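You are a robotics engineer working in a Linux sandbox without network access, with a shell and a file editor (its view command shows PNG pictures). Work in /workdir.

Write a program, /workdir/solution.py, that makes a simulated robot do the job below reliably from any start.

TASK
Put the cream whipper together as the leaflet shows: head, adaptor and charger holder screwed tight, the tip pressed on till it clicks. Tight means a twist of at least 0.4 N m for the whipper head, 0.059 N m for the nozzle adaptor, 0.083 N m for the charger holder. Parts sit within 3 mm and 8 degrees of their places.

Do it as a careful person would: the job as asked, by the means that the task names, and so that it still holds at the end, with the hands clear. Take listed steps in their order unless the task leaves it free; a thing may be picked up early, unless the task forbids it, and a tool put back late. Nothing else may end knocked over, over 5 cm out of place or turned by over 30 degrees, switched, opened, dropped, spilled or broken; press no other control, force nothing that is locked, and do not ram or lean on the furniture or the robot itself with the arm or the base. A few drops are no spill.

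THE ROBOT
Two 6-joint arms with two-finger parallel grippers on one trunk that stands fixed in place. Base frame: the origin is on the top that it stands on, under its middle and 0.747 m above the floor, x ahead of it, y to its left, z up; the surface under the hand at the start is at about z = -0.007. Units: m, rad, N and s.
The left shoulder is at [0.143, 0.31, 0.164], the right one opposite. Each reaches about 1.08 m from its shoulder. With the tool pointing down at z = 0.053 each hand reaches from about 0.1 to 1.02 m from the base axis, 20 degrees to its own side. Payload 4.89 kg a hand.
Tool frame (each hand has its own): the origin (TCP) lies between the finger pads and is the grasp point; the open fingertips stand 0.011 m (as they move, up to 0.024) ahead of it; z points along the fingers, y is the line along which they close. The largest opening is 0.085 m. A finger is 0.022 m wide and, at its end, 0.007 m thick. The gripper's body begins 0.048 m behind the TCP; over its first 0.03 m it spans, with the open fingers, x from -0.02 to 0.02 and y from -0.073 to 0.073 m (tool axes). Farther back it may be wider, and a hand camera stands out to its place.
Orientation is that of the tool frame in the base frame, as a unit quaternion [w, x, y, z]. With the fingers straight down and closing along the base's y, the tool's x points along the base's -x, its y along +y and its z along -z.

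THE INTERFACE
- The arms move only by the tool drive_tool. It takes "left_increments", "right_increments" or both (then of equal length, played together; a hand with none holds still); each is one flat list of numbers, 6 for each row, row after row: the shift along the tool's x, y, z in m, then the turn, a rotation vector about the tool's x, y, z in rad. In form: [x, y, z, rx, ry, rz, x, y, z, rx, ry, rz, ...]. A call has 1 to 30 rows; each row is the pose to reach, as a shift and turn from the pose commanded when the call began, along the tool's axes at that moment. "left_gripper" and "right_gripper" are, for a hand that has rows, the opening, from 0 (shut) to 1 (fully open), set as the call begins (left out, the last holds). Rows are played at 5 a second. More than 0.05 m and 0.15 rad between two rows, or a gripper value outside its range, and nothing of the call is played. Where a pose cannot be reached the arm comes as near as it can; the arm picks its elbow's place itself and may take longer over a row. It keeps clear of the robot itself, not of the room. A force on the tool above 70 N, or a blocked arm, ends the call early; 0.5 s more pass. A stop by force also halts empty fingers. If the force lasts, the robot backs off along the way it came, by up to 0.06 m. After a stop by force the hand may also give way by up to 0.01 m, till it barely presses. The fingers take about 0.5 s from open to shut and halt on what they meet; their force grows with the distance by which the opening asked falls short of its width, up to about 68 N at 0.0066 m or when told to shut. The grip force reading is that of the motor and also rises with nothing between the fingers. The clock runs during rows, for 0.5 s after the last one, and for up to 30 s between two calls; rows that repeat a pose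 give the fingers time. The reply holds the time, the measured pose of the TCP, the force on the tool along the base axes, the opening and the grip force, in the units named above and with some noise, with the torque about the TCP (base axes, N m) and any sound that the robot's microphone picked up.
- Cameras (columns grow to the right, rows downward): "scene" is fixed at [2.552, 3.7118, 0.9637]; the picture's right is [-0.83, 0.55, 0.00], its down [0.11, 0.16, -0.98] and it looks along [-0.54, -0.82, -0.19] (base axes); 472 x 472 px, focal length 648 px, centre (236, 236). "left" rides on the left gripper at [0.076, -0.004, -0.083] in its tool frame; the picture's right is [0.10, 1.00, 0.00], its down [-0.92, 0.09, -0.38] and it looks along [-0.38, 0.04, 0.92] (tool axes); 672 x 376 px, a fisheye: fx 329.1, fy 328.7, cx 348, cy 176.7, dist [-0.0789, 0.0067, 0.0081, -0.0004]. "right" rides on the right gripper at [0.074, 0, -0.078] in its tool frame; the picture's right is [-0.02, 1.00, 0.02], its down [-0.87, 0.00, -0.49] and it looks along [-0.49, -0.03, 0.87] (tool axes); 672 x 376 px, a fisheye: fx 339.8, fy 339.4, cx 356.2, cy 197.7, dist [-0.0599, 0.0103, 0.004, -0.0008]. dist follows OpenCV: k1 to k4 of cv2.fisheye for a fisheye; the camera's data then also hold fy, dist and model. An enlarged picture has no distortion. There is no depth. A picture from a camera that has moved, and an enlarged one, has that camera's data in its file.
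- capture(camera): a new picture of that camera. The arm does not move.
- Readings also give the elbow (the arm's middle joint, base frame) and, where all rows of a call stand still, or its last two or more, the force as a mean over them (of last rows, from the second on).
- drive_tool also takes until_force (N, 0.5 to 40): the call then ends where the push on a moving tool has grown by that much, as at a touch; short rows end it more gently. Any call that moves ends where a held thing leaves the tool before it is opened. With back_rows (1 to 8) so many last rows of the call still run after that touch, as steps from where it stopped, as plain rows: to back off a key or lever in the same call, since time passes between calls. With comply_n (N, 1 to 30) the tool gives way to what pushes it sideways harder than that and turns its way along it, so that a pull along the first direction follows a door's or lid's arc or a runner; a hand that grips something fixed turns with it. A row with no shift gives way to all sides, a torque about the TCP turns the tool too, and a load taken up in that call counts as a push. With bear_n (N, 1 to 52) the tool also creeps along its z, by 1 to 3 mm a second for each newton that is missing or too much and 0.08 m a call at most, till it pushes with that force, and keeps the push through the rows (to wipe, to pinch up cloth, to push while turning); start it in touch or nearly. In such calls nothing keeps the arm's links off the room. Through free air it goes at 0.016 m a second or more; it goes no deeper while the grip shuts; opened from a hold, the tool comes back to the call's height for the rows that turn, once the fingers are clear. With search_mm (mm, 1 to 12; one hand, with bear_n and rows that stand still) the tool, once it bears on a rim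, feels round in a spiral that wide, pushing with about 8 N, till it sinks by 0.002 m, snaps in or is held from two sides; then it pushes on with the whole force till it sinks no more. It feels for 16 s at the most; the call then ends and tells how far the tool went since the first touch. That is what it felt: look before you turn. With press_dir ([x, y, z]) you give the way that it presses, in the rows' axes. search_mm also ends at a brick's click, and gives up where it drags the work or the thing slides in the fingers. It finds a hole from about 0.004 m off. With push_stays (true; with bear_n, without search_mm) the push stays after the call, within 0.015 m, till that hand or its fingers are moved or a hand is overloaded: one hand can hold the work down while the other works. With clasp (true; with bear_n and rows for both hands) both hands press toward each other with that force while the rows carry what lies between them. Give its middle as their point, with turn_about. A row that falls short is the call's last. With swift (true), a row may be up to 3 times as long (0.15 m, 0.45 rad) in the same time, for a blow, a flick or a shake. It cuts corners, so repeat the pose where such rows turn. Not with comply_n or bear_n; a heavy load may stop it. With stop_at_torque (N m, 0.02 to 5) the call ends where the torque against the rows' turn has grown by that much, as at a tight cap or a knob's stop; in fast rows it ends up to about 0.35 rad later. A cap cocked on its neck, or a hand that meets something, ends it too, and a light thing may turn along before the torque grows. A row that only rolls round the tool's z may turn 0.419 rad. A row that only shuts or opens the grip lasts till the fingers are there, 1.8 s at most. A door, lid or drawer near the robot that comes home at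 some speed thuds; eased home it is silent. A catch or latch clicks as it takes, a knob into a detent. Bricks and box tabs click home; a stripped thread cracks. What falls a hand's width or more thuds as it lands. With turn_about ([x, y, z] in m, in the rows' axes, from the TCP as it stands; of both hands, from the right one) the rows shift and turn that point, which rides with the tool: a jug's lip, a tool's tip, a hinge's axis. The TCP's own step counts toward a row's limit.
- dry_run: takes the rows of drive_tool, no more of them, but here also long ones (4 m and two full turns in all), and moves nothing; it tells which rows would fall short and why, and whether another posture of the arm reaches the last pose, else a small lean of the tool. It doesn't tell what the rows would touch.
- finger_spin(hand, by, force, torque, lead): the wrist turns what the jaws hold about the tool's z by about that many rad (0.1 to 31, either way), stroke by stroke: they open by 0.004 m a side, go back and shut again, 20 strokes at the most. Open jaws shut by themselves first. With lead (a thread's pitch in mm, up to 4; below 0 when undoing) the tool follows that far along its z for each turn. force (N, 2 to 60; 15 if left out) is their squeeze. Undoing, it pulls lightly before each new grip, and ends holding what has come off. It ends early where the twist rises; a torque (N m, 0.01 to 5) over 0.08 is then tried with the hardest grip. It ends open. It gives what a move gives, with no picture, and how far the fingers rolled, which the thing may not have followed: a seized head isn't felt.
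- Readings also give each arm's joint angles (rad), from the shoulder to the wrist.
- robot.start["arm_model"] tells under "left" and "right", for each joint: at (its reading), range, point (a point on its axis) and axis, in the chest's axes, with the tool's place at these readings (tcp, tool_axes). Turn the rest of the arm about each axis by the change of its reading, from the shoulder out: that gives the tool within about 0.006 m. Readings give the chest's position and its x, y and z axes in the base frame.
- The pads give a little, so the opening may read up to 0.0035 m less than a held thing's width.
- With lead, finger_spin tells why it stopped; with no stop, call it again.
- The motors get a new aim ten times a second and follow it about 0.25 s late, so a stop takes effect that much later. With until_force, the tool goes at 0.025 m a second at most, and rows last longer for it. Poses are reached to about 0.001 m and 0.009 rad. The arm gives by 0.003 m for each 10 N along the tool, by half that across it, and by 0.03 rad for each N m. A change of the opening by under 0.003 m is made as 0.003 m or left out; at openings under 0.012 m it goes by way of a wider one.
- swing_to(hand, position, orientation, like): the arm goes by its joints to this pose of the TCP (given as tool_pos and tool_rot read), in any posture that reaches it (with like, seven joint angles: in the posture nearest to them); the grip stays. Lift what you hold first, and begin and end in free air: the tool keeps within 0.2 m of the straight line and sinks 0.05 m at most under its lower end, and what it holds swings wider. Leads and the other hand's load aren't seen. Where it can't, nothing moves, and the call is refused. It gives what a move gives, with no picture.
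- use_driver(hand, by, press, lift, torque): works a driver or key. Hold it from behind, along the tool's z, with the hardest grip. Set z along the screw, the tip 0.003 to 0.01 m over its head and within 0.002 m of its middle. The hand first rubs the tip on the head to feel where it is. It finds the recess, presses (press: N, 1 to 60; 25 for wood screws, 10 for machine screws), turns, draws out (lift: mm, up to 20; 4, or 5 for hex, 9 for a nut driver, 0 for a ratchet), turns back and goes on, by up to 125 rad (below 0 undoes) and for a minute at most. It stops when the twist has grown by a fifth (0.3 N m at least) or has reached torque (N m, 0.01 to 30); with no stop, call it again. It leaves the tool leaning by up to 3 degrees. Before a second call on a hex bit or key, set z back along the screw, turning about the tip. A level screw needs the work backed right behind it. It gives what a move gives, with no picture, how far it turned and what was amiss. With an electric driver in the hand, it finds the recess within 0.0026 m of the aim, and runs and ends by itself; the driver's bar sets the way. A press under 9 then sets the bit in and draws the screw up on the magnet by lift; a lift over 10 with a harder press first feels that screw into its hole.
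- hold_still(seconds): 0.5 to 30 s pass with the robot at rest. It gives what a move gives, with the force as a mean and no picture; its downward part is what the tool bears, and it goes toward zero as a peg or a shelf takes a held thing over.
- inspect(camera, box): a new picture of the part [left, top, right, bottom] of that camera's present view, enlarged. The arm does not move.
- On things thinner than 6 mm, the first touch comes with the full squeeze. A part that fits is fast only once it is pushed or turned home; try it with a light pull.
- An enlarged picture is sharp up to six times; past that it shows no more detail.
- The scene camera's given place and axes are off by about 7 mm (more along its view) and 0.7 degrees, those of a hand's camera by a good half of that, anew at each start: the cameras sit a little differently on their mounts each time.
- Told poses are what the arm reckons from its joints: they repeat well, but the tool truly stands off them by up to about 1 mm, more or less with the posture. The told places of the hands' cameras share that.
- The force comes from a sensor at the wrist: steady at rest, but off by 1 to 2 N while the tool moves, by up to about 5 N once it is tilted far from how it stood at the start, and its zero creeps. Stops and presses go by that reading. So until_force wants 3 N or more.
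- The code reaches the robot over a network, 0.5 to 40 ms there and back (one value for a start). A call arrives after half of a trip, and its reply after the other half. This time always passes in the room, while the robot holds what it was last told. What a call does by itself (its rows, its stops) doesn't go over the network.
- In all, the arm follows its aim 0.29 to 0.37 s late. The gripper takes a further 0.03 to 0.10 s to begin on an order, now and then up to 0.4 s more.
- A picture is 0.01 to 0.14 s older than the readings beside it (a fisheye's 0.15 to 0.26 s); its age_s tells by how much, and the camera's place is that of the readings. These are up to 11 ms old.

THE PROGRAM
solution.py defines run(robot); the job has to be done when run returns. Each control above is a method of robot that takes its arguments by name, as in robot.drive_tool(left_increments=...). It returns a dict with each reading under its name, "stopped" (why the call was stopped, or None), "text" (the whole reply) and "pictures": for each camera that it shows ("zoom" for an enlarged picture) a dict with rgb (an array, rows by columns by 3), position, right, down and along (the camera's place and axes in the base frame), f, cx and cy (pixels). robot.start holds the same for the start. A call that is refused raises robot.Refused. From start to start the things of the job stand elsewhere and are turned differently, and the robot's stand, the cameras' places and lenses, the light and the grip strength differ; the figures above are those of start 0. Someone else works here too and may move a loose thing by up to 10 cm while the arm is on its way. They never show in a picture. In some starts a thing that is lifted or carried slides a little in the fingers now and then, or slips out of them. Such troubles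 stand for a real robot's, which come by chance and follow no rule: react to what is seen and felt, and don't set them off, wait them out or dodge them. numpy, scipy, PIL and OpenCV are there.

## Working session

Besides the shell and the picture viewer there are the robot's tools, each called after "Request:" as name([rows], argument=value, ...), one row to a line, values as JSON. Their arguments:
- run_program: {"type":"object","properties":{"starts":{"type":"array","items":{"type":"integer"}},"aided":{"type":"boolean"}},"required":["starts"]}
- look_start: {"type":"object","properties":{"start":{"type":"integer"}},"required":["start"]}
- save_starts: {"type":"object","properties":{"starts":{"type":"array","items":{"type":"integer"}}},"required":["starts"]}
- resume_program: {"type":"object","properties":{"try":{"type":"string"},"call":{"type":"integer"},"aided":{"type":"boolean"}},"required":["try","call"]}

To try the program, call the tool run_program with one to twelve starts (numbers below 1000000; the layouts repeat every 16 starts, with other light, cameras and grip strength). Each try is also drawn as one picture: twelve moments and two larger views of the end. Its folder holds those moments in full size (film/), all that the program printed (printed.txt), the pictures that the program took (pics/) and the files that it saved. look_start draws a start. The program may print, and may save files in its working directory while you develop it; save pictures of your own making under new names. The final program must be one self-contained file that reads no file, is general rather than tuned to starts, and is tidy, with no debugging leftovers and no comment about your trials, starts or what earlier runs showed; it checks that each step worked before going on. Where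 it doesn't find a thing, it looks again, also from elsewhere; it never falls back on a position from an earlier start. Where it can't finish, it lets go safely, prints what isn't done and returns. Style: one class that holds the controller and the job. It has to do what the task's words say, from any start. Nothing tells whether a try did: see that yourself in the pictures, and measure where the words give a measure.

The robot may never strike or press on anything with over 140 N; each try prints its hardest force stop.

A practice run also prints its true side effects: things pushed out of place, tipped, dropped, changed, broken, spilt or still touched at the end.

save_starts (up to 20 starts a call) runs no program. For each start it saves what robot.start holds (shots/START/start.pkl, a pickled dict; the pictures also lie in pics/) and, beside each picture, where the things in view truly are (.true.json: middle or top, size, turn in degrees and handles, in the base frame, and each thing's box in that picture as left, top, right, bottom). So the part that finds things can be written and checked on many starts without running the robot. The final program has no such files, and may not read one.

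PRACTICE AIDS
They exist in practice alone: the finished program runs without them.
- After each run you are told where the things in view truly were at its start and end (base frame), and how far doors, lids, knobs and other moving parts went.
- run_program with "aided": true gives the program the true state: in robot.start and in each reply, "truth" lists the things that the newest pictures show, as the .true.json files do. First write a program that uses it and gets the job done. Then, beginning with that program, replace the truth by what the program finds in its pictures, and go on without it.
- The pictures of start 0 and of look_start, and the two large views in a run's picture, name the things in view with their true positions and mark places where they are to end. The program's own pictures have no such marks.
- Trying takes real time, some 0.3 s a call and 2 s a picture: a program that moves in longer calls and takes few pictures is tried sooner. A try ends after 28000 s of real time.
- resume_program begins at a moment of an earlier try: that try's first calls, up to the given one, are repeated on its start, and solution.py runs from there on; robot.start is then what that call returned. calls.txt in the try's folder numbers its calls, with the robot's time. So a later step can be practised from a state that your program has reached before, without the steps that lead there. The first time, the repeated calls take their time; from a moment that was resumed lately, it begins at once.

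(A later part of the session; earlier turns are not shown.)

```bash
cd /workdir; cut -c1-260 runs/090_start206/log.txt; cat runs/090_start206/printed.txt
```

```text
#568 RELOCATE piston
#568 DRAG right piston at (395.6 -183.3 -2.1) axis [-0.82  0.58  0.  ] by (-54.6 20.2 0.0) z [ 0. -0. -1.] y [-0.87  0.5  -0.  ]
#569    . R {'right_gripper': 0.0} [] (384.0 -179.2 156.1) F [0.4, 0.6, -0.8] M [-0.06, 0.05, 0.0] w 0.0
#572    . R {'until_force': 4} ['stopped in row 8 (right hand): the force on the tool changed by as much as was asked'] (395.2 -181.5 27.8) F [0.3, 0.8, 0.4] M [-0.1, 0.06, 0.01] w 0.0
#573    . R {'bear_n': 5} ['stops so far: 1, the hardest at 70 N', 'stopped in row 9 (right hand): the force on the tool passed its limit at 70 N (the readings are from after the stop)'] (366.1 -171.4 27.8) F [0.8, 1.1, -0.7] M [-0.14, 0.13, 0.01] w 0.0
#574    . R {} ['stops so far: 1, the hardest at 70 N'] (366.2 -171.6 58.6) F [0.4, 0.6, -1.3] M [-0.06, 0.06, 0.0] w 0.0
#575    . R {} ['stops so far: 1, the hardest at 70 N'] (351.5 -166.4 155.9) F [1.0, 1.0, -1.0] M [-0.12, 0.12, -0.02] w 0.0
#576    . R {} ['stops so far: 1, the hardest at 70 N'] (351.3 -166.5 155.9) F [0.7, 0.9, -0.6] M [-0.1, 0.1, -0.02] w 0.0851
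#578    . R {} ['stops so far: 1, the hardest at 70 N'] (352.1 -167.2 155.9) F [0.4, 0.6, -0.5] M [-0.06, 0.06, -0.01] w 0.0851
#579    . R {} ['stops so far: 1, the hardest at 70 N'] (352.2 -167.2 156.8) F [0.5, 0.5, -0.8] M [-0.04, 0.07, -0.01] w 0.0851
#580    . R {} ['stops so far: 1, the hardest at 70 N'] (352.2 -167.2 156.8) F [0.5, 0.5, -0.6] M [-0.04, 0.07, -0.01] w 0.0851
#581 examine piston (351.9 -167.1 -8.4) x29 [0.09, 0.09, 0.3, 0.16, 0.3, 0.43]  
#581 RELOCATE piston
#581 TAKE right piston lean 0 to axis 90
#582    . R {} ['stops so far: 1, the hardest at 70 N'] (352.2 -167.2 156.8) F [0.6, 0.5, -0.6] M [-0.04, 0.07, -0.01] w 0.0483
#583    . R {} ['stops so far: 1, the hardest at 70 N'] (361.4 -174.7 161.6) F [0.7, 1.1, -0.5] M [-0.13, 0.11, -0.01] w 0.0483
#584    . R {} ['stops so far: 1, the hardest at 70 N'] (367.1 -179.9 68.0) F [1.0, 1.0, -0.3] M [-0.09, 0.14, 0.01] w 0.0483
#586 sight right piston [0.41] (-0.2 0.0 0.0) 
#587    . R {} ['stops so far: 1, the hardest at 70 N'] (367.0 -180.2 67.6) F [0.5, 0.7, -0.3] M [-0.08, 0.08, 0.01] w 0.0363
#588    . R {} ['stops so far: 1, the hardest at 70 N'] (366.6 -179.6 56.5) F [0.8, 0.8, -0.1] M [-0.09, 0.11, 0.01] w 0.0363
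#589    . R {'until_force': 6} ['stops so far: 1, the hardest at 70 N'] (366.6 -179.4 16.9) F [0.8, 0.5, 0.1] M [-0.06, 0.13, -0.01] w 0.0363
#590    . R {'right_gripper': 0.0} ['stops so far: 1, the hardest at 70 N'] (366.6 -179.4 17.0) F [0.7, 0.4, 0.4] M [-0.06, 0.11, 0.0] w 0.0239
#591    . R {} ['stops so far: 1, the hardest at 70 N'] (366.5 -179.4 67.0) F [1.2, 0.7, -1.3] M [-0.09, 0.16, -0.02] w 0.0239
#593 grip piston [0.57, 0.57] (0.0 0.8 0.2) 0.6deg 
#594    . R {} ['stops so far: 1, the hardest at 70 N'] (270.1 -182.0 48.3) F [0.2, 0.6, 0.1] M [-0.06, 0.02, 0.01] w 0.0239
#596 grip piston [0.52, 0.52] (0.0 0.0 -0.1) 0.3deg 
#597    . R {} ['stops so far: 1, the hardest at 70 N'] (270.7 -181.5 24.8) F [0.4, 0.8, 0.0] M [-0.1, 0.05, -0.01] w 0.0239
#598    . R {'until_force': 4} ['stops so far: 1, the hardest at 70 N', 'stopped in row 8 (right hand): the force on the tool changed by as much as was asked'] (270.2 -181.3 17.3) F [1.0, 0.8, -0.1] M [-0.06, 0.12, -0.02] w 0.0239
#599    . R {} ['stops so far: 1, the hardest at 70 N'] (270.1 -181.3 17.3) F [0.9, 0.6, -0.7] M [-0.06, 0.15, -0.01] w 0.0368
#600    . R {} ['stops so far: 1, the hardest at 70 N'] (270.4 -181.1 67.0) F [0.4, 0.6, -1.4] M [-0.08, 0.06, -0.03] w 0.0368
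#601    . R {} ['stops so far: 1, the hardest at 70 N'] (274.3 -175.8 156.7) F [0.7, 0.9, -1.4] M [-0.12, 0.1, -0.01] w 0.0368
#602    . R {} ['stops so far: 1, the hardest at 70 N'] (275.0 -175.3 156.6) F [0.6, 1.2, -1.1] M [-0.17, 0.09, 0.0] w 0.0851
#604    . R {} ['stops so far: 1, the hardest at 70 N'] (275.5 -175.7 156.8) F [0.9, 1.3, -0.7] M [-0.15, 0.12, -0.01] w 0.0851
#605    . R {} ['stops so far: 1, the hardest at 70 N'] (274.8 -175.0 156.2) F [0.9, 0.8, -0.5] M [-0.1, 0.12, -0.01] w 0.0851
#606    . R {} ['stops so far: 1, the hardest at 70 N'] (274.8 -175.1 156.3) F [1.0, 0.7, -0.4] M [-0.1, 0.12, -0.01] w 0.0851
#607 examine piston (274.7 -175.3 -8.4) x33 [0.09, 0.11, 0.34, 0.18, 0.11, 0.45]  
#608    . R {} ['stops so far: 1, the hardest at 70 N'] (368.9 -374.9 625.5) F [0.9, 0.4, -0.8] M [-0.04, 0.12, 0.0] w 0.0851
#609    . L {} ['stops so far: 1, the hardest at 70 N'] (217.5 149.6 624.7) F [0.3, 0.0, -0.3] M [0.01, 0.01, 0.02] w 0.0851
#610    . L {} ['stops so far: 1, the hardest at 70 N'] (-2.0 -80.5 668.6) F [-4.9, 3.6, -3.4] M [-0.15, 0.3, 0.9] w 0.0851
#611    . L {} ['stops so far: 1, the hardest at 70 N'] (219.0 118.6 342.1) F [-8.3, -1.8, -3.3] M [-0.12, -0.41, 0.76] w 0.0851
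#612    . L {} ['stops so far: 1, the hardest at 70 N'] (219.0 150.7 63.9) F [-7.9, -2.1, -3.1] M [-0.05, -0.43, 0.7] w 0.0851
#614 sight left head [0.47] (0.4 -0.2 0.0) 
#615    . L {} ['stops so far: 1, the hardest at 70 N'] (225.7 149.7 63.9) F [-8.2, -2.1, -3.7] M [-0.09, -0.5, 0.7] w 0.0851
#616    . L {} ['stops so far: 1, the hardest at 70 N'] (272.8 133.5 63.8) F [-8.4, -2.1, -3.8] M [-0.09, -0.52, 0.7] w 0.0851
#617    . L {'left_gripper': 0.0} ['stops so far: 1, the hardest at 70 N'] (272.7 133.6 63.8) F [-8.9, -1.5, -3.5] M [-0.04, -0.55, 0.67] w 0.0623
#618    . R {} ['stops so far: 1, the hardest at 70 N'] (305.2 118.7 271.4) F [0.5, 0.7, -0.6] M [-0.08, 0.08, 0.0] w 0.0851
#619    . R {} ['stops so far: 1, the hardest at 70 N'] (284.8 129.8 209.4) F [0.4, 1.1, -0.2] M [-0.13, 0.06, 0.01] w 0.0851
#620    . R {} ['stops so far: 1, the hardest at 70 N'] (284.7 129.7 208.9) F [0.4, 0.7, -0.1] M [-0.09, 0.06, 0.01] w 0.0851
#622    . R {} ['stops so far: 1, the hardest at 70 N'] (284.8 129.9 208.4) F [0.3, 0.5, 0.0] M [-0.08, 0.04, 0.01] w 0.0851
#623    . R {} ['stops so far: 1, the hardest at 70 N'] (283.9 130.5 208.2) F [1.1, 0.3, -0.4] M [-0.02, 0.15, -0.01] w 0.0851
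#624    . R {} ['stops so far: 1, the hardest at 70 N'] (283.9 130.5 208.2) F [1.0, 0.6, -0.7] M [-0.06, 0.15, -0.01] w 0.0851
#625 measure head [0.49, 0.49, 0.49] (-0.1 -0.2 0.0) 
#625 TAKE right piston lean -15 to axis 75
#626    . R {} ['stops so far: 1, the hardest at 70 N'] (283.9 130.5 208.2) F [1.3, 0.5, -0.4] M [-0.05, 0.19, 0.0] w 0.0363
#627    . R {} ['stops so far: 1, the hardest at 70 N'] (294.1 -12.6 232.0) F [0.5, 0.0, -0.7] M [0.0, 0.1, 0.0] w 0.0363
#628    . R {} ['stops so far: 1, the hardest at 70 N'] (270.7 -145.8 219.0) F [0.8, 0.2, -0.5] M [-0.03, 0.15, -0.07] w 0.0363
#629    . R {} ['stops so far: 1, the hardest at 70 N'] (264.4 -168.8 69.8) F [0.2, -0.3, -0.1] M [0.04, 0.08, -0.01] w 0.0363
#631 sight right piston [0.47] (-0.3 0.4 0.0) 
#632    . R {} ['stops so far: 1, the hardest at 70 N'] (264.4 -168.8 70.0) F [0.2, -0.3, -0.1] M [0.04, 0.08, -0.01] w 0.0244
#633    . R {} ['stops so far: 1, the hardest at 70 N'] (264.2 -167.0 57.8) F [0.5, -0.8, -0.5] M [0.12, 0.07, -0.01] w 0.0244
#634    . R {'until_force': 6} ['stops so far: 1, the hardest at 70 N'] (264.5 -167.1 20.4) F [0.2, 0.1, -0.5] M [-0.01, 0.06, -0.02] w 0.0244
#635    . R {'right_gripper': 0.0} ['stops so far: 1, the hardest at 70 N'] (264.5 -167.2 20.4) F [0.2, -0.3, -0.8] M [0.04, 0.05, 0.0] w 0.0124
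#636    . R {} ['stops so far: 1, the hardest at 70 N'] (264.5 -167.2 70.1) F [-0.2, -0.7, -1.7] M [0.09, -0.02, -0.01] w 0.0124
#638 grip piston [0.43, 0.43] (0.2 -0.1 0.1) 0.9deg 
#639    . R {} ['stops so far: 1, the hardest at 70 N'] (310.7 101.4 371.8) F [0.8, 5.4, 4.0] M [-0.83, 0.13, -0.07] w 0.0124
#640    . R {} ['stops so far: 1, the hardest at 70 N'] (295.6 117.9 202.7) F [1.2, 6.6, 5.6] M [-1.03, 0.16, 0.02] w 0.0124
#642 grip piston [0.46, 0.46] (0.2 -0.0 -0.1) 0.2deg 
#643    . R {} ['stops so far: 1, the hardest at 70 N'] (295.8 116.3 188.7) F [0.8, 6.2, 6.0] M [-1.06, 0.14, -0.03] w 0.0124
#644    . R {} ['stops so far: 1, the hardest at 70 N'] (295.6 118.1 188.6) F [0.6, 6.3, 5.6] M [-1.02, 0.14, -0.04] w 0.0124
#645    . R {} ['stops so far: 1, the hardest at 70 N'] (296.3 117.0 188.6) F [0.8, 6.4, 5.5] M [-1.0, 0.13, -0.02] w 0.0124
#646    . R {} ['stops so far: 1, the hardest at 70 N'] (295.8 116.6 188.7) F [1.0, 6.7, 5.8] M [-1.04, 0.16, 0.0] w 0.0124
#647    . R {} ['stops so far: 1, the hardest at 70 N'] (295.6 118.1 188.4) F [0.9, 6.9, 5.3] M [-1.0, 0.13, -0.03] w 0.0124
#648    . R {} ['stops so far: 1, the hardest at 70 N'] (295.7 116.4 188.6) F [0.9, 6.7, 5.4] M [-1.0, 0.13, -0.02] w 0.0124
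#649    . R {} ['stops so far: 1, the hardest at 70 N'] (296.4 117.3 188.4) F [0.6, 6.6, 5.5] M [-0.99, 0.12, -0.05] w 0.0124
#650    . R {'until_force': 4} ['stops so far: 1, the hardest at 70 N', 'stopped in row 8 (right hand): the force on the tool changed by as much as was asked'] (296.1 117.0 174.9) F [1.0, 6.2, 5.4] M [-1.04, 0.13, -0.05] w 0.0124
#650 foot piston (0.1 -0.1 2.9)
#651    . R {'bear_n': 20, 'search_mm': 3} ['the right tool went since the first touch: [-0.0016, 0.0, -0.0021]', 'stops so far: 1, the hardest at 70 N'] (294.6 116.9 172.9) F [6.9, 6.2, 11.6] M [-0.92, 0.09, -0.09] w 0.0124
#651 foot piston (-0.8 -0.1 1.1)
#652    . R {} ['stops so far: 1, the hardest at 70 N'] (295.4 116.6 172.5) F [1.0, 6.8, 5.6] M [-1.02, 0.17, -0.02] w 0.0253
#653    . R {} ['stops so far: 1, the hardest at 70 N'] (293.3 117.7 220.0) F [0.5, 6.9, 4.9] M [-0.95, 0.11, -0.09] w 0.0253
#654    . R {'right_gripper': 0.0} ['stops so far: 1, the hardest at 70 N'] (293.3 117.7 219.9) F [0.4, 6.9, 4.9] M [-0.96, 0.11, -0.09] w 0.0
#655    . R {} ['stops so far: 1, the hardest at 70 N'] (299.4 138.8 219.6) F [0.9, 1.0, -0.8] M [-0.13, 0.13, 0.0] w 0.0
#656    . R {} ['stops so far: 1, the hardest at 70 N'] (299.3 138.9 205.2) F [0.5, 0.7, -0.1] M [-0.1, 0.05, 0.0] w 0.0
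#657    . R {'until_force': 4} ['stops so far: 1, the hardest at 70 N', 'stopped in row 7 (right hand): the force on the tool changed by as much as was asked'] (299.4 139.2 194.6) F [0.4, 0.4, 0.8] M [-0.08, 0.08, 0.02] w 0.0
#658    . R {'bear_n': 32} ['stops so far: 1, the hardest at 70 N'] (300.2 140.0 194.3) F [-2.8, -2.5, 30.7] M [-0.14, 0.21, 0.02] w 0.0
#659    . R {'bear_n': 50} ['stops so far: 1, the hardest at 70 N'] (300.3 140.2 194.2) F [-3.9, -3.8, 49.8] M [-0.21, 0.28, 0.05] w 0.0
#660    . R {} ['stops so far: 1, the hardest at 70 N'] (299.9 139.1 210.5) F [0.6, 0.5, -1.0] M [-0.06, 0.07, -0.02] w 0.0
#660 HOME piston (-0.2) 
#660 ===== add piston True sim 1284s real 325s
#661    . R {} ['stops so far: 1, the hardest at 70 N'] (141.9 -208.5 156.6) F [0.8, 0.5, -0.1] M [-0.04, 0.11, 0.0] w 0.0
#662    . R {} ['stops so far: 1, the hardest at 70 N'] (142.1 -208.3 156.7) F [0.6, 0.5, -0.1] M [-0.04, 0.08, 0.01] w 0.0851
#664    . R {} ['stops so far: 1, the hardest at 70 N'] (142.7 -208.5 188.6) F [0.6, 0.6, -1.3] M [-0.09, 0.08, -0.01] w 0.0851
#665    . R {} ['stops so far: 1, the hardest at 70 N'] (141.6 -209.4 156.0) F [0.5, 0.3, -0.4] M [-0.04, 0.08, 0.01] w 0.0851
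#666    . R {} ['stops so far: 1, the hardest at 70 N'] (141.6 -209.3 155.9) F [0.5, 0.3, -0.2] M [-0.05, 0.07, 0.02] w 0.0851
#667 examine adaptor (141.7 -209.0 -8.4) x20 [0.06, 0.09, 0.33, 0.28, 0.33, 0.38]  
#667 DRAG left adaptor at (140.8 -208.5 2.1) axis [0.93 0.38 0.  ] by (57.1 7.1 0.0) z [ 0. -0. -1.] y [ 0. -1.  0.]
#668    . R {} ['stops so far: 1, the hardest at 70 N'] (37.4 -105.3 625.0) F [0.6, 0.4, -1.2] M [-0.04, 0.1, -0.02] w 0.0851
#669    . L {'left_gripper': 0.0} ['stops so far: 1, the hardest at 70 N'] (272.7 133.9 63.9) F [-8.6, -2.5, -3.5] M [-0.09, -0.53, 0.75] w 0.0623
#670    . L {} ['stops so far: 1, the hardest at 70 N'] (87.8 -171.2 347.3) F [-6.5, 2.2, -9.2] M [-0.27, 0.3, 0.91] w 0.0623
#671    . L {} ['heard: thud', 'stops so far: 1, the hardest at 70 N'] (-62.3 -161.9 285.3) F [0.2, 3.0, -5.1] M [-0.14, -0.11, 0.45] w 0.0623
#672    . L {} ['stops so far: 1, the hardest at 70 N'] (145.1 -204.1 67.5) F [0.6, -0.1, -4.3] M [0.02, 0.1, 0.02] w 0.0623
#673    . L {} ['stops so far: 1, the hardest at 70 N'] (147.5 -207.3 56.2) F [0.3, 1.3, 17.6] M [0.12, -0.08, 0.02] w 0.0623
#673 !! SETBACK RuntimeError('the left hand did not get there') align<drag<exp
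#675    . R {} ['stops so far: 1, the hardest at 70 N'] (16.2 -248.6 156.8) F [0.4, -0.9, -0.9] M [0.09, 0.07, 0.0] w 0.0851
#676    . R {} ['stops so far: 1, the hardest at 70 N'] (16.2 -248.6 156.8) F [0.3, -0.7, -0.7] M [0.07, 0.07, -0.01] w 0.0851
#678    . R {} ['stops so far: 1, the hardest at 70 N'] (14.9 -247.2 294.6) F [0.0, -1.0, -1.4] M [0.07, -0.01, -0.01] w 0.0851
#679    . R {} ['stops so far: 1, the hardest at 70 N'] (14.3 -246.2 156.8) F [0.2, -0.7, -0.5] M [0.09, 0.06, -0.03] w 0.0851
#680    . R {} ['stops so far: 1, the hardest at 70 N'] (14.6 -246.4 157.1) F [0.2, -0.8, -0.5] M [0.09, 0.07, -0.01] w 0.0851
#681 examine tip (53.1 -285.7 -8.4) x29 [0.06, 0.05, 0.42, 0.17, 0.42, 0.47]  
#681 DRAG right tip at (51.8 -285.2 0.5) axis [-1.   -0.09  0.  ] by (-57.5 10.0 0.0) z [ 0.73 -0.42 -0.54] y [-0.5  -0.87 -0.  ]
#682    . R {'right_gripper': 0.0} ['stops so far: 1, the hardest at 70 N'] (14.6 -246.4 157.0) F [0.2, -0.8, -0.5] M [0.09, 0.07, -0.01] w 0.0
#683    . R {} ['stops so far: 1, the hardest at 70 N'] (2.5 -252.5 95.7) F [-1.2, -1.0, 0.0] M [0.08, -0.01, 0.07] w 0.0
#684    . R {} ['stops so far: 1, the hardest at 70 N'] (36.1 -278.8 62.1) F [-1.3, -1.4, 0.8] M [0.12, 0.11, 0.11] w 0.0
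#685    . R {} ['stops so far: 1, the hardest at 70 N'] (36.7 -278.9 40.4) F [-1.0, -1.2, 0.6] M [0.08, 0.11, 0.06] w 0.0
#686    . R {'until_force': 4} ['stops so far: 1, the hardest at 70 N', 'stopped in row 8 (right hand): the force on the tool changed by as much as was asked'] (36.9 -279.4 30.8) F [-0.8, -1.2, 1.5] M [0.1, 0.12, 0.08] w 0.0
#687    . R {'bear_n': 5} ['stops so far: 1, the hardest at 70 N'] (-20.0 -269.2 24.1) F [-0.3, -1.1, 0.3] M [0.07, 0.14, 0.0] w 0.0
#688    . R {} ['stops so far: 1, the hardest at 70 N'] (-20.6 -269.2 53.8) F [-1.2, -1.1, -0.4] M [0.03, -0.01, 0.05] w 0.0
#689    . R {} ['stops so far: 1, the hardest at 70 N'] (-49.1 -276.8 156.4) F [1.3, -0.2, 0.3] M [0.05, 0.25, -0.03] w 0.0
#690    . R {} ['stops so far: 1, the hardest at 70 N'] (-49.1 -276.8 156.3) F [1.3, 0.0, 0.0] M [0.02, 0.24, -0.03] w 0.0851
#692    . R {} ['stops so far: 1, the hardest at 70 N'] (-49.1 -276.4 206.4) F [0.8, -0.5, 0.0] M [0.09, 0.14, 0.02] w 0.0851
#693    . R {} ['stops so far: 1, the hardest at 70 N'] (-49.1 -277.9 156.4) F [0.4, -0.5, 0.4] M [0.09, 0.13, 0.0] w 0.0851
#694    . R {} ['stops so far: 1, the hardest at 70 N'] (-49.0 -277.9 156.4) F [0.4, -0.7, 0.5] M [0.1, 0.15, 0.01] w 0.0851
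#695 examine tip (5.9 -277.2 -8.4) x0 [0.05, 0.02, 0.05, 0.06, 0.07, 0.07]  
#696    . R {} ['stops so far: 1, the hardest at 70 N'] (-49.0 -277.9 156.4) F [0.3, -0.5, 0.5] M [0.08, 0.14, 0.0] w 0.0851
#697    . R {} ['stops so far: 1, the hardest at 70 N'] (-49.0 -277.9 156.4) F [0.4, -0.6, 0.4] M [0.1, 0.14, 0.0] w 0.0851
#698    . R {} ['stops so far: 1, the hardest at 70 N'] (-49.0 -277.9 156.4) F [0.4, -0.5, 0.5] M [0.08, 0.14, 0.0] w 0.0851
#699    . R {} ['stops so far: 1, the hardest at 70 N'] (-49.0 -277.9 156.4) F [0.2, -0.4, 0.4] M [0.08, 0.11, 0.0] w 0.0851
#700    . R {} ['stops so far: 1, the hardest at 70 N'] (-49.0 -277.9 156.4) F [0.4, -0.6, 0.4] M [0.11, 0.14, 0.01] w 0.0851
#701    . R {} ['stops so far: 1, the hardest at 70 N'] (344.9 -76.9 507.5) F [0.4, -0.9, 0.1] M [0.14, 0.12, 0.01] w 0.0851
#702    . R {} ['stops so far: 1, the hardest at 70 N'] (450.3 0.5 379.0) F [0.4, 0.5, -0.1] M [-0.06, 0.05, 0.01] w 0.0851
#705    . R {} ['stops so far: 1, the hardest at 70 N'] (451.0 -0.7 380.9) F [0.5, 0.6, -0.8] M [-0.07, 0.08, -0.01] w 0.0851
#708    . R {} ['stops so far: 1, the hardest at 70 N'] (449.8 0.3 379.3) F [0.2, 0.3, -0.4] M [-0.05, 0.02, 0.01] w 0.0851
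#711    . R {} ['stops so far: 1, the hardest at 70 N'] (449.8 0.1 379.8) F [0.7, 0.1, -0.8] M [0.0, 0.09, 0.0] w 0.0851
#714    . R {} ['stops so far: 1, the hardest at 70 N'] (449.9 0.1 380.1) F [0.4, 0.2, -0.7] M [0.0, 0.04, 0.01] w 0.0851
#716 examine tip (277.2 -817.7 -8.4) x0 []  
#717    . R {} ['stops so far: 1, the hardest at 70 N'] (122.9 -96.9 461.6) F [0.7, -0.5, -0.3] M [0.08, 0.13, -0.01] w 0.0851
#718    . R {} ['stops so far: 1, the hardest at 70 N'] (53.5 -221.0 157.3) F [-0.1, 0.1, 1.8] M [-0.01, 0.27, -0.05] w 0.0851
#719    . R {} ['stops so far: 1, the hardest at 70 N'] (53.4 -220.8 157.6) F [0.3, -0.1, 1.8] M [0.03, 0.3, -0.03] w 0.0851
#721    . R {} ['stops so far: 1, the hardest at 70 N'] (52.2 -219.0 156.5) F [-0.3, -0.7, 1.5] M [0.1, 0.18, 0.02] w 0.0851
#722    . R {} ['stops so far: 1, the hardest at 70 N'] (52.2 -219.0 156.5) F [-0.2, -0.7, 1.4] M [0.09, 0.19, 0.02] w 0.0851
#723 examine tip (179.1 -219.4 -8.4) x0 [0.04, 0.07, 0.04, 0.05, 0.05, 0.07]  
#723 examine tip (85.7 646.4 -8.4) x0 []  
#723 examine tip (-35.3 340.3 -8.4) x0 []  
#724    . R {} ['stops so far: 1, the hardest at 70 N'] (52.2 -219.0 156.5) F [-0.3, -0.6, 1.4] M [0.09, 0.18, 0.02] w 0.0851
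#725    . R {} ['stops so far: 1, the hardest at 70 N'] (52.2 -219.0 156.5) F [-0.1, -0.6, 1.3] M [0.09, 0.2, 0.01] w 0.0851
#726    . R {} ['stops so far: 1, the hardest at 70 N'] (124.5 -227.2 523.2) F [-0.5, -1.0, -1.3] M [0.09, -0.08, 0.02] w 0.0851
#727    . R {} ['stops so far: 1, the hardest at 70 N'] (322.6 57.7 435.7) F [0.8, 1.0, 0.1] M [-0.11, 0.06, 0.07] w 0.0851
#728    . R {} ['stops so far: 1, the hardest at 70 N'] (338.0 99.7 339.6) F [1.1, 2.4, 0.7] M [-0.34, 0.07, 0.15] w 0.0851
#729    . R {} ['stops so far: 1, the hardest at 70 N'] (338.0 99.5 339.8) F [1.1, 2.4, 1.0] M [-0.35, 0.06, 0.15] w 0.0851
#731    . R {} ['stops so far: 1, the hardest at 70 N'] (337.4 100.2 389.3) F [1.2, 2.3, 0.3] M [-0.3, 0.1, 0.15] w 0.0851
#732    . R {} ['stops so far: 1, the hardest at 70 N'] (338.7 100.2 339.9) F [0.5, 2.1, 0.7] M [-0.3, -0.02, 0.12] w 0.0851
#733    . R {} ['stops so far: 1, the hardest at 70 N'] (338.7 100.2 340.1) F [0.6, 2.1, 0.8] M [-0.29, -0.01, 0.11] w 0.0851
#734 examine tip (299.5 139.0 175.2) x0 [0.01, 0.02, 0.01, 0.01, 0.01, 0.01]  
#735    . L {} ['stops so far: 1, the hardest at 70 N'] (147.2 -207.4 56.0) F [0.5, 0.1, -0.1] M [-0.02, 0.07, 0.02] w 0.0851
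#736    . L {} ['stops so far: 1, the hardest at 70 N'] (146.2 -207.6 111.0) F [0.1, -0.2, -0.1] M [0.01, 0.01, 0.01] w 0.0851
#736 !! SETBACK RuntimeError('the tip is nowhere to be seen') locate<exp
#738    . R {} ['stops so far: 1, the hardest at 70 N'] (36.9 -109.1 623.5) F [0.8, 0.9, -0.6] M [-0.12, 0.12, 0.0] w 0.0851
#739    . L {} ['stops so far: 1, the hardest at 70 N'] (113.6 -109.3 156.4) F [0.1, -0.2, 0.4] M [0.03, -0.01, 0.01] w 0.0851
#740    . L {} ['stops so far: 1, the hardest at 70 N'] (113.7 -109.5 156.3) F [0.3, -0.6, 0.3] M [0.08, 0.03, 0.01] w 0.0851
#742    . L {} ['stops so far: 1, the hardest at 70 N'] (113.8 -109.5 156.4) F [0.4, -0.2, 0.1] M [0.02, 0.04, 0.01] w 0.0851
#743    . L {} ['stops so far: 1, the hardest at 70 N'] (113.9 -110.0 156.9) F [0.2, -0.3, -0.1] M [0.03, 0.02, 0.02] w 0.0851
#744    . L {} ['stops so far: 1, the hardest at 70 N'] (113.9 -110.0 156.9) F [0.3, 0.1, -0.1] M [-0.02, 0.03, 0.02] w 0.0851
#745 examine holder (113.7 -109.9 -8.4) x27 [0.03, 0.03, 0.47, 0.29, 0.09, 0.51]  
#745 DRAG left holder at (89.1 -125.1 5.2) axis [ 0.53 -0.85  0.  ] by (13.8 6.3 0.0) z [ 0. -0. -1.] y [ 0. -1.  0.]
#746    . L {} ['stops so far: 1, the hardest at 70 N'] (216.4 148.5 626.5) F [0.2, 0.0, 0.0] M [0.0, 0.01, 0.01] w 0.0851
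#747    . R {} ['stops so far: 1, the hardest at 70 N'] (357.3 -514.2 624.6) F [0.4, 0.5, -0.8] M [-0.03, 0.07, -0.01] w 0.0851
#748    . R {} ['stops so far: 1, the hardest at 70 N'] (213.3 -691.4 625.6) F [0.7, 0.7, -1.3] M [-0.08, 0.09, -0.02] w 0.0851
#749    . L {'left_gripper': 0.0} ['stops so far: 1, the hardest at 70 N'] (216.8 148.0 626.0) F [0.4, -0.6, 0.0] M [0.07, 0.03, 0.02] w 0.0
#750    . L {} ['stops so far: 1, the hardest at 70 N'] (182.0 -119.8 284.2) F [0.3, -0.1, 0.2] M [0.01, 0.03, 0.04] w 0.0
#751    . L {} ['stops so far: 1, the hardest at 70 N'] (95.4 -136.7 74.4) F [0.3, -0.1, 0.7] M [0.0, 0.03, 0.03] w 0.0
#752    . L {} ['stops so far: 1, the hardest at 70 N'] (95.6 -136.0 51.9) F [0.6, 0.2, 0.9] M [-0.04, 0.08, 0.02] w 0.0
#753    . L {'until_force': 4} ['stops so far: 1, the hardest at 70 N', 'stopped in row 9 (left hand): the force on the tool changed by as much as was asked'] (95.7 -136.2 43.2) F [0.4, -0.5, 0.8] M [0.01, 0.02, 0.04] w 0.0
#754    . L {'bear_n': 5} ['stops so far: 1, the hardest at 70 N'] (109.5 -129.6 42.8) F [0.8, -0.7, 3.1] M [0.01, 0.0, 0.02] w 0.0
#755    . L {} ['stops so far: 1, the hardest at 70 N'] (109.4 -129.4 72.0) F [0.3, -0.3, -0.5] M [0.04, 0.04, 0.02] w 0.0
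#756    . L {} ['stops so far: 1, the hardest at 70 N'] (263.4 9.8 492.3) F [0.5, -0.4, -0.4] M [0.05, 0.05, 0.02] w 0.0
#757    . L {} ['stops so far: 1, the hardest at 70 N'] (217.8 149.6 625.3) F [0.2, -0.2, 0.2] M [0.04, 0.03, 0.03] w 0.0
#758    . R {} ['stops so far: 1, the hardest at 70 N'] (257.5 -177.0 625.6) F [1.0, 0.2, -0.1] M [0.0, 0.14, -0.03] w 0.0851
#759    . R {} ['stops so far: 1, the hardest at 70 N'] (37.3 -107.9 624.9) F [0.6, 0.0, -0.7] M [0.02, 0.1, 0.0] w 0.0851
#760    . L {} ['stops so far: 1, the hardest at 70 N'] (187.1 -107.1 283.7) F [0.5, 0.2, 0.1] M [-0.03, 0.06, 0.03] w 0.0
#761    . L {} ['stops so far: 1, the hardest at 70 N'] (99.7 -120.0 156.4) F [0.7, 0.1, 0.2] M [-0.02, 0.1, 0.03] w 0.0
#762    . L {} ['stops so far: 1, the hardest at 70 N'] (99.7 -120.0 156.5) F [0.8, 0.2, 0.1] M [-0.03, 0.1, 0.03] w 0.0851
#764    . L {} ['stops so far: 1, the hardest at 70 N'] (99.7 -120.0 156.0) F [0.6, 0.0, -0.1] M [0.0, 0.06, 0.02] w 0.0851
#765    . L {} ['stops so far: 1, the hardest at 70 N'] (100.5 -120.1 156.8) F [0.5, 0.0, 0.1] M [-0.01, 0.05, 0.03] w 0.0851
#766    . L {} ['stops so far: 1, the hardest at 70 N'] (100.5 -120.1 156.8) F [0.4, 0.2, 0.0] M [-0.03, 0.04, 0.02] w 0.0851
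#767 examine holder (100.1 -120.1 -8.4) x28 [0.06, 0.04, 0.45, 0.26, 0.08, 0.51]  
#767 MOVED holder (6.8 2.3 0.0)
#768    . R {} ['stops so far: 1, the hardest at 70 N'] (218.4 -149.5 625.9) F [0.0, 0.7, -0.7] M [-0.1, -0.01, 0.0] w 0.0851
#769    . L {} ['stops so far: 1, the hardest at 70 N'] (284.0 -414.7 156.0) F [-0.7, 1.2, 0.0] M [-0.17, -0.13, 0.03] w 0.0851
#770    . L {} ['stops so far: 1, the hardest at 70 N'] (283.9 -414.2 156.0) F [-0.8, 0.9, -0.4] M [-0.14, -0.14, 0.03] w 0.0851
#772    . L {} ['stops so far: 1, the hardest at 70 N'] (283.8 -414.5 155.4) F [-0.6, 0.4, -0.6] M [-0.07, -0.12, 0.03] w 0.0851
#773    . L {} ['stops so far: 1, the hardest at 70 N'] (284.4 -414.1 157.2) F [-0.8, 0.5, -0.2] M [-0.08, -0.14, 0.03] w 0.0851
#774    . L {} ['stops so far: 1, the hardest at 70 N'] (284.4 -414.2 157.1) F [-0.5, 0.5, -0.4] M [-0.09, -0.09, 0.01] w 0.0851
#775 examine charger (284.1 -469.2 -8.4) x41 [0.06, 0.11, 0.56, 0.37, 0.1, 0.57]  
#775 DRAG left charger at (283.6 -470.0 1.0) axis [0.74 0.67 0.  ] by (12.5 -9.0 0.0) z [-0.17 -0.3  -0.94] y [-0.87  0.5   0.  ]
#776    . L {'left_gripper': 0.0} ['stops so far: 1, the hardest at 70 N'] (284.3 -414.2 157.0) F [-0.3, 0.4, -0.3] M [-0.07, -0.08, 0.01] w 0.0
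#777    . L {} ['stops so far: 1, the hardest at 70 N'] (288.6 -442.5 162.1) F [-0.4, 0.9, -0.3] M [-0.15, -0.09, 0.02] w 0.0
#778    . L {} ['stops so far: 1, the hardest at 70 N'] (289.1 -461.8 160.9) F [0.3, 1.1, -0.5] M [-0.18, 0.0, 0.03] w 0.0
#779    . L {} ['stops so far: 1, the hardest at 70 N'] (288.7 -465.6 67.7) F [-0.1, 1.2, 0.4] M [-0.15, -0.07, 0.03] w 0.0
#780    . L {} ['stops so far: 1, the hardest at 70 N'] (289.5 -465.1 45.7) F [-0.3, 1.1, 0.0] M [-0.14, -0.08, 0.05] w 0.0
#781    . L {'until_force': 4} ['stops so far: 1, the hardest at 70 N', 'stopped in row 9 (left hand): the force on the tool changed by as much as was asked'] (289.2 -465.3 35.7) F [-0.2, 1.3, 1.2] M [-0.19, -0.09, 0.06] w 0.0
#782    . L {'bear_n': 5} ['stops so far: 1, the hardest at 70 N'] (301.8 -474.2 35.7) F [-0.7, 1.3, 5.1] M [-0.18, -0.04, 0.05] w 0.0
#783    . L {} ['stops so far: 1, the hardest at 70 N'] (301.4 -474.0 62.3) F [0.2, 0.9, -0.6] M [-0.15, -0.01, 0.01] w 0.0
#784    . L {} ['stops so far: 1, the hardest at 70 N'] (359.4 -40.4 452.3) F [1.5, 0.9, 0.0] M [-0.13, 0.16, 0.07] w 0.0
#785    . L {} ['stops so far: 1, the hardest at 70 N'] (216.5 148.6 626.3) F [0.8, -0.1, -0.4] M [0.0, 0.08, 0.03] w 0.0
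#786    . R {} ['stops so far: 1, the hardest at 70 N'] (293.3 -477.5 156.7) F [0.6, 0.3, -0.2] M [-0.02, 0.1, 0.0] w 0.0851
#787    . R {} ['stops so far: 1, the hardest at 70 N'] (293.3 -477.3 156.8) F [0.8, 0.1, -0.1] M [0.0, 0.12, 0.0] w 0.0851
#789    . R {} ['stops so far: 1, the hardest at 70 N'] (293.4 -477.3 156.4) F [0.7, 0.5, -0.3] M [-0.06, 0.09, 0.0] w 0.0851
#790    . R {} ['stops so far: 1, the hardest at 70 N'] (293.7 -477.2 156.9) F [0.2, 0.2, -0.6] M [-0.04, 0.02, 0.01] w 0.0851
#791    . R {} ['stops so far: 1, the hardest at 70 N'] (293.7 -477.3 157.0) F [0.2, 0.3, -0.7] M [-0.06, 0.02, 0.0] w 0.0851
#792 examine charger (293.5 -477.2 -8.4) x41 [0.04, 0.05, 0.36, 0.18, 0.07, 0.53]  
#792 MOVED charger (11.0 -7.7 0.0)
```

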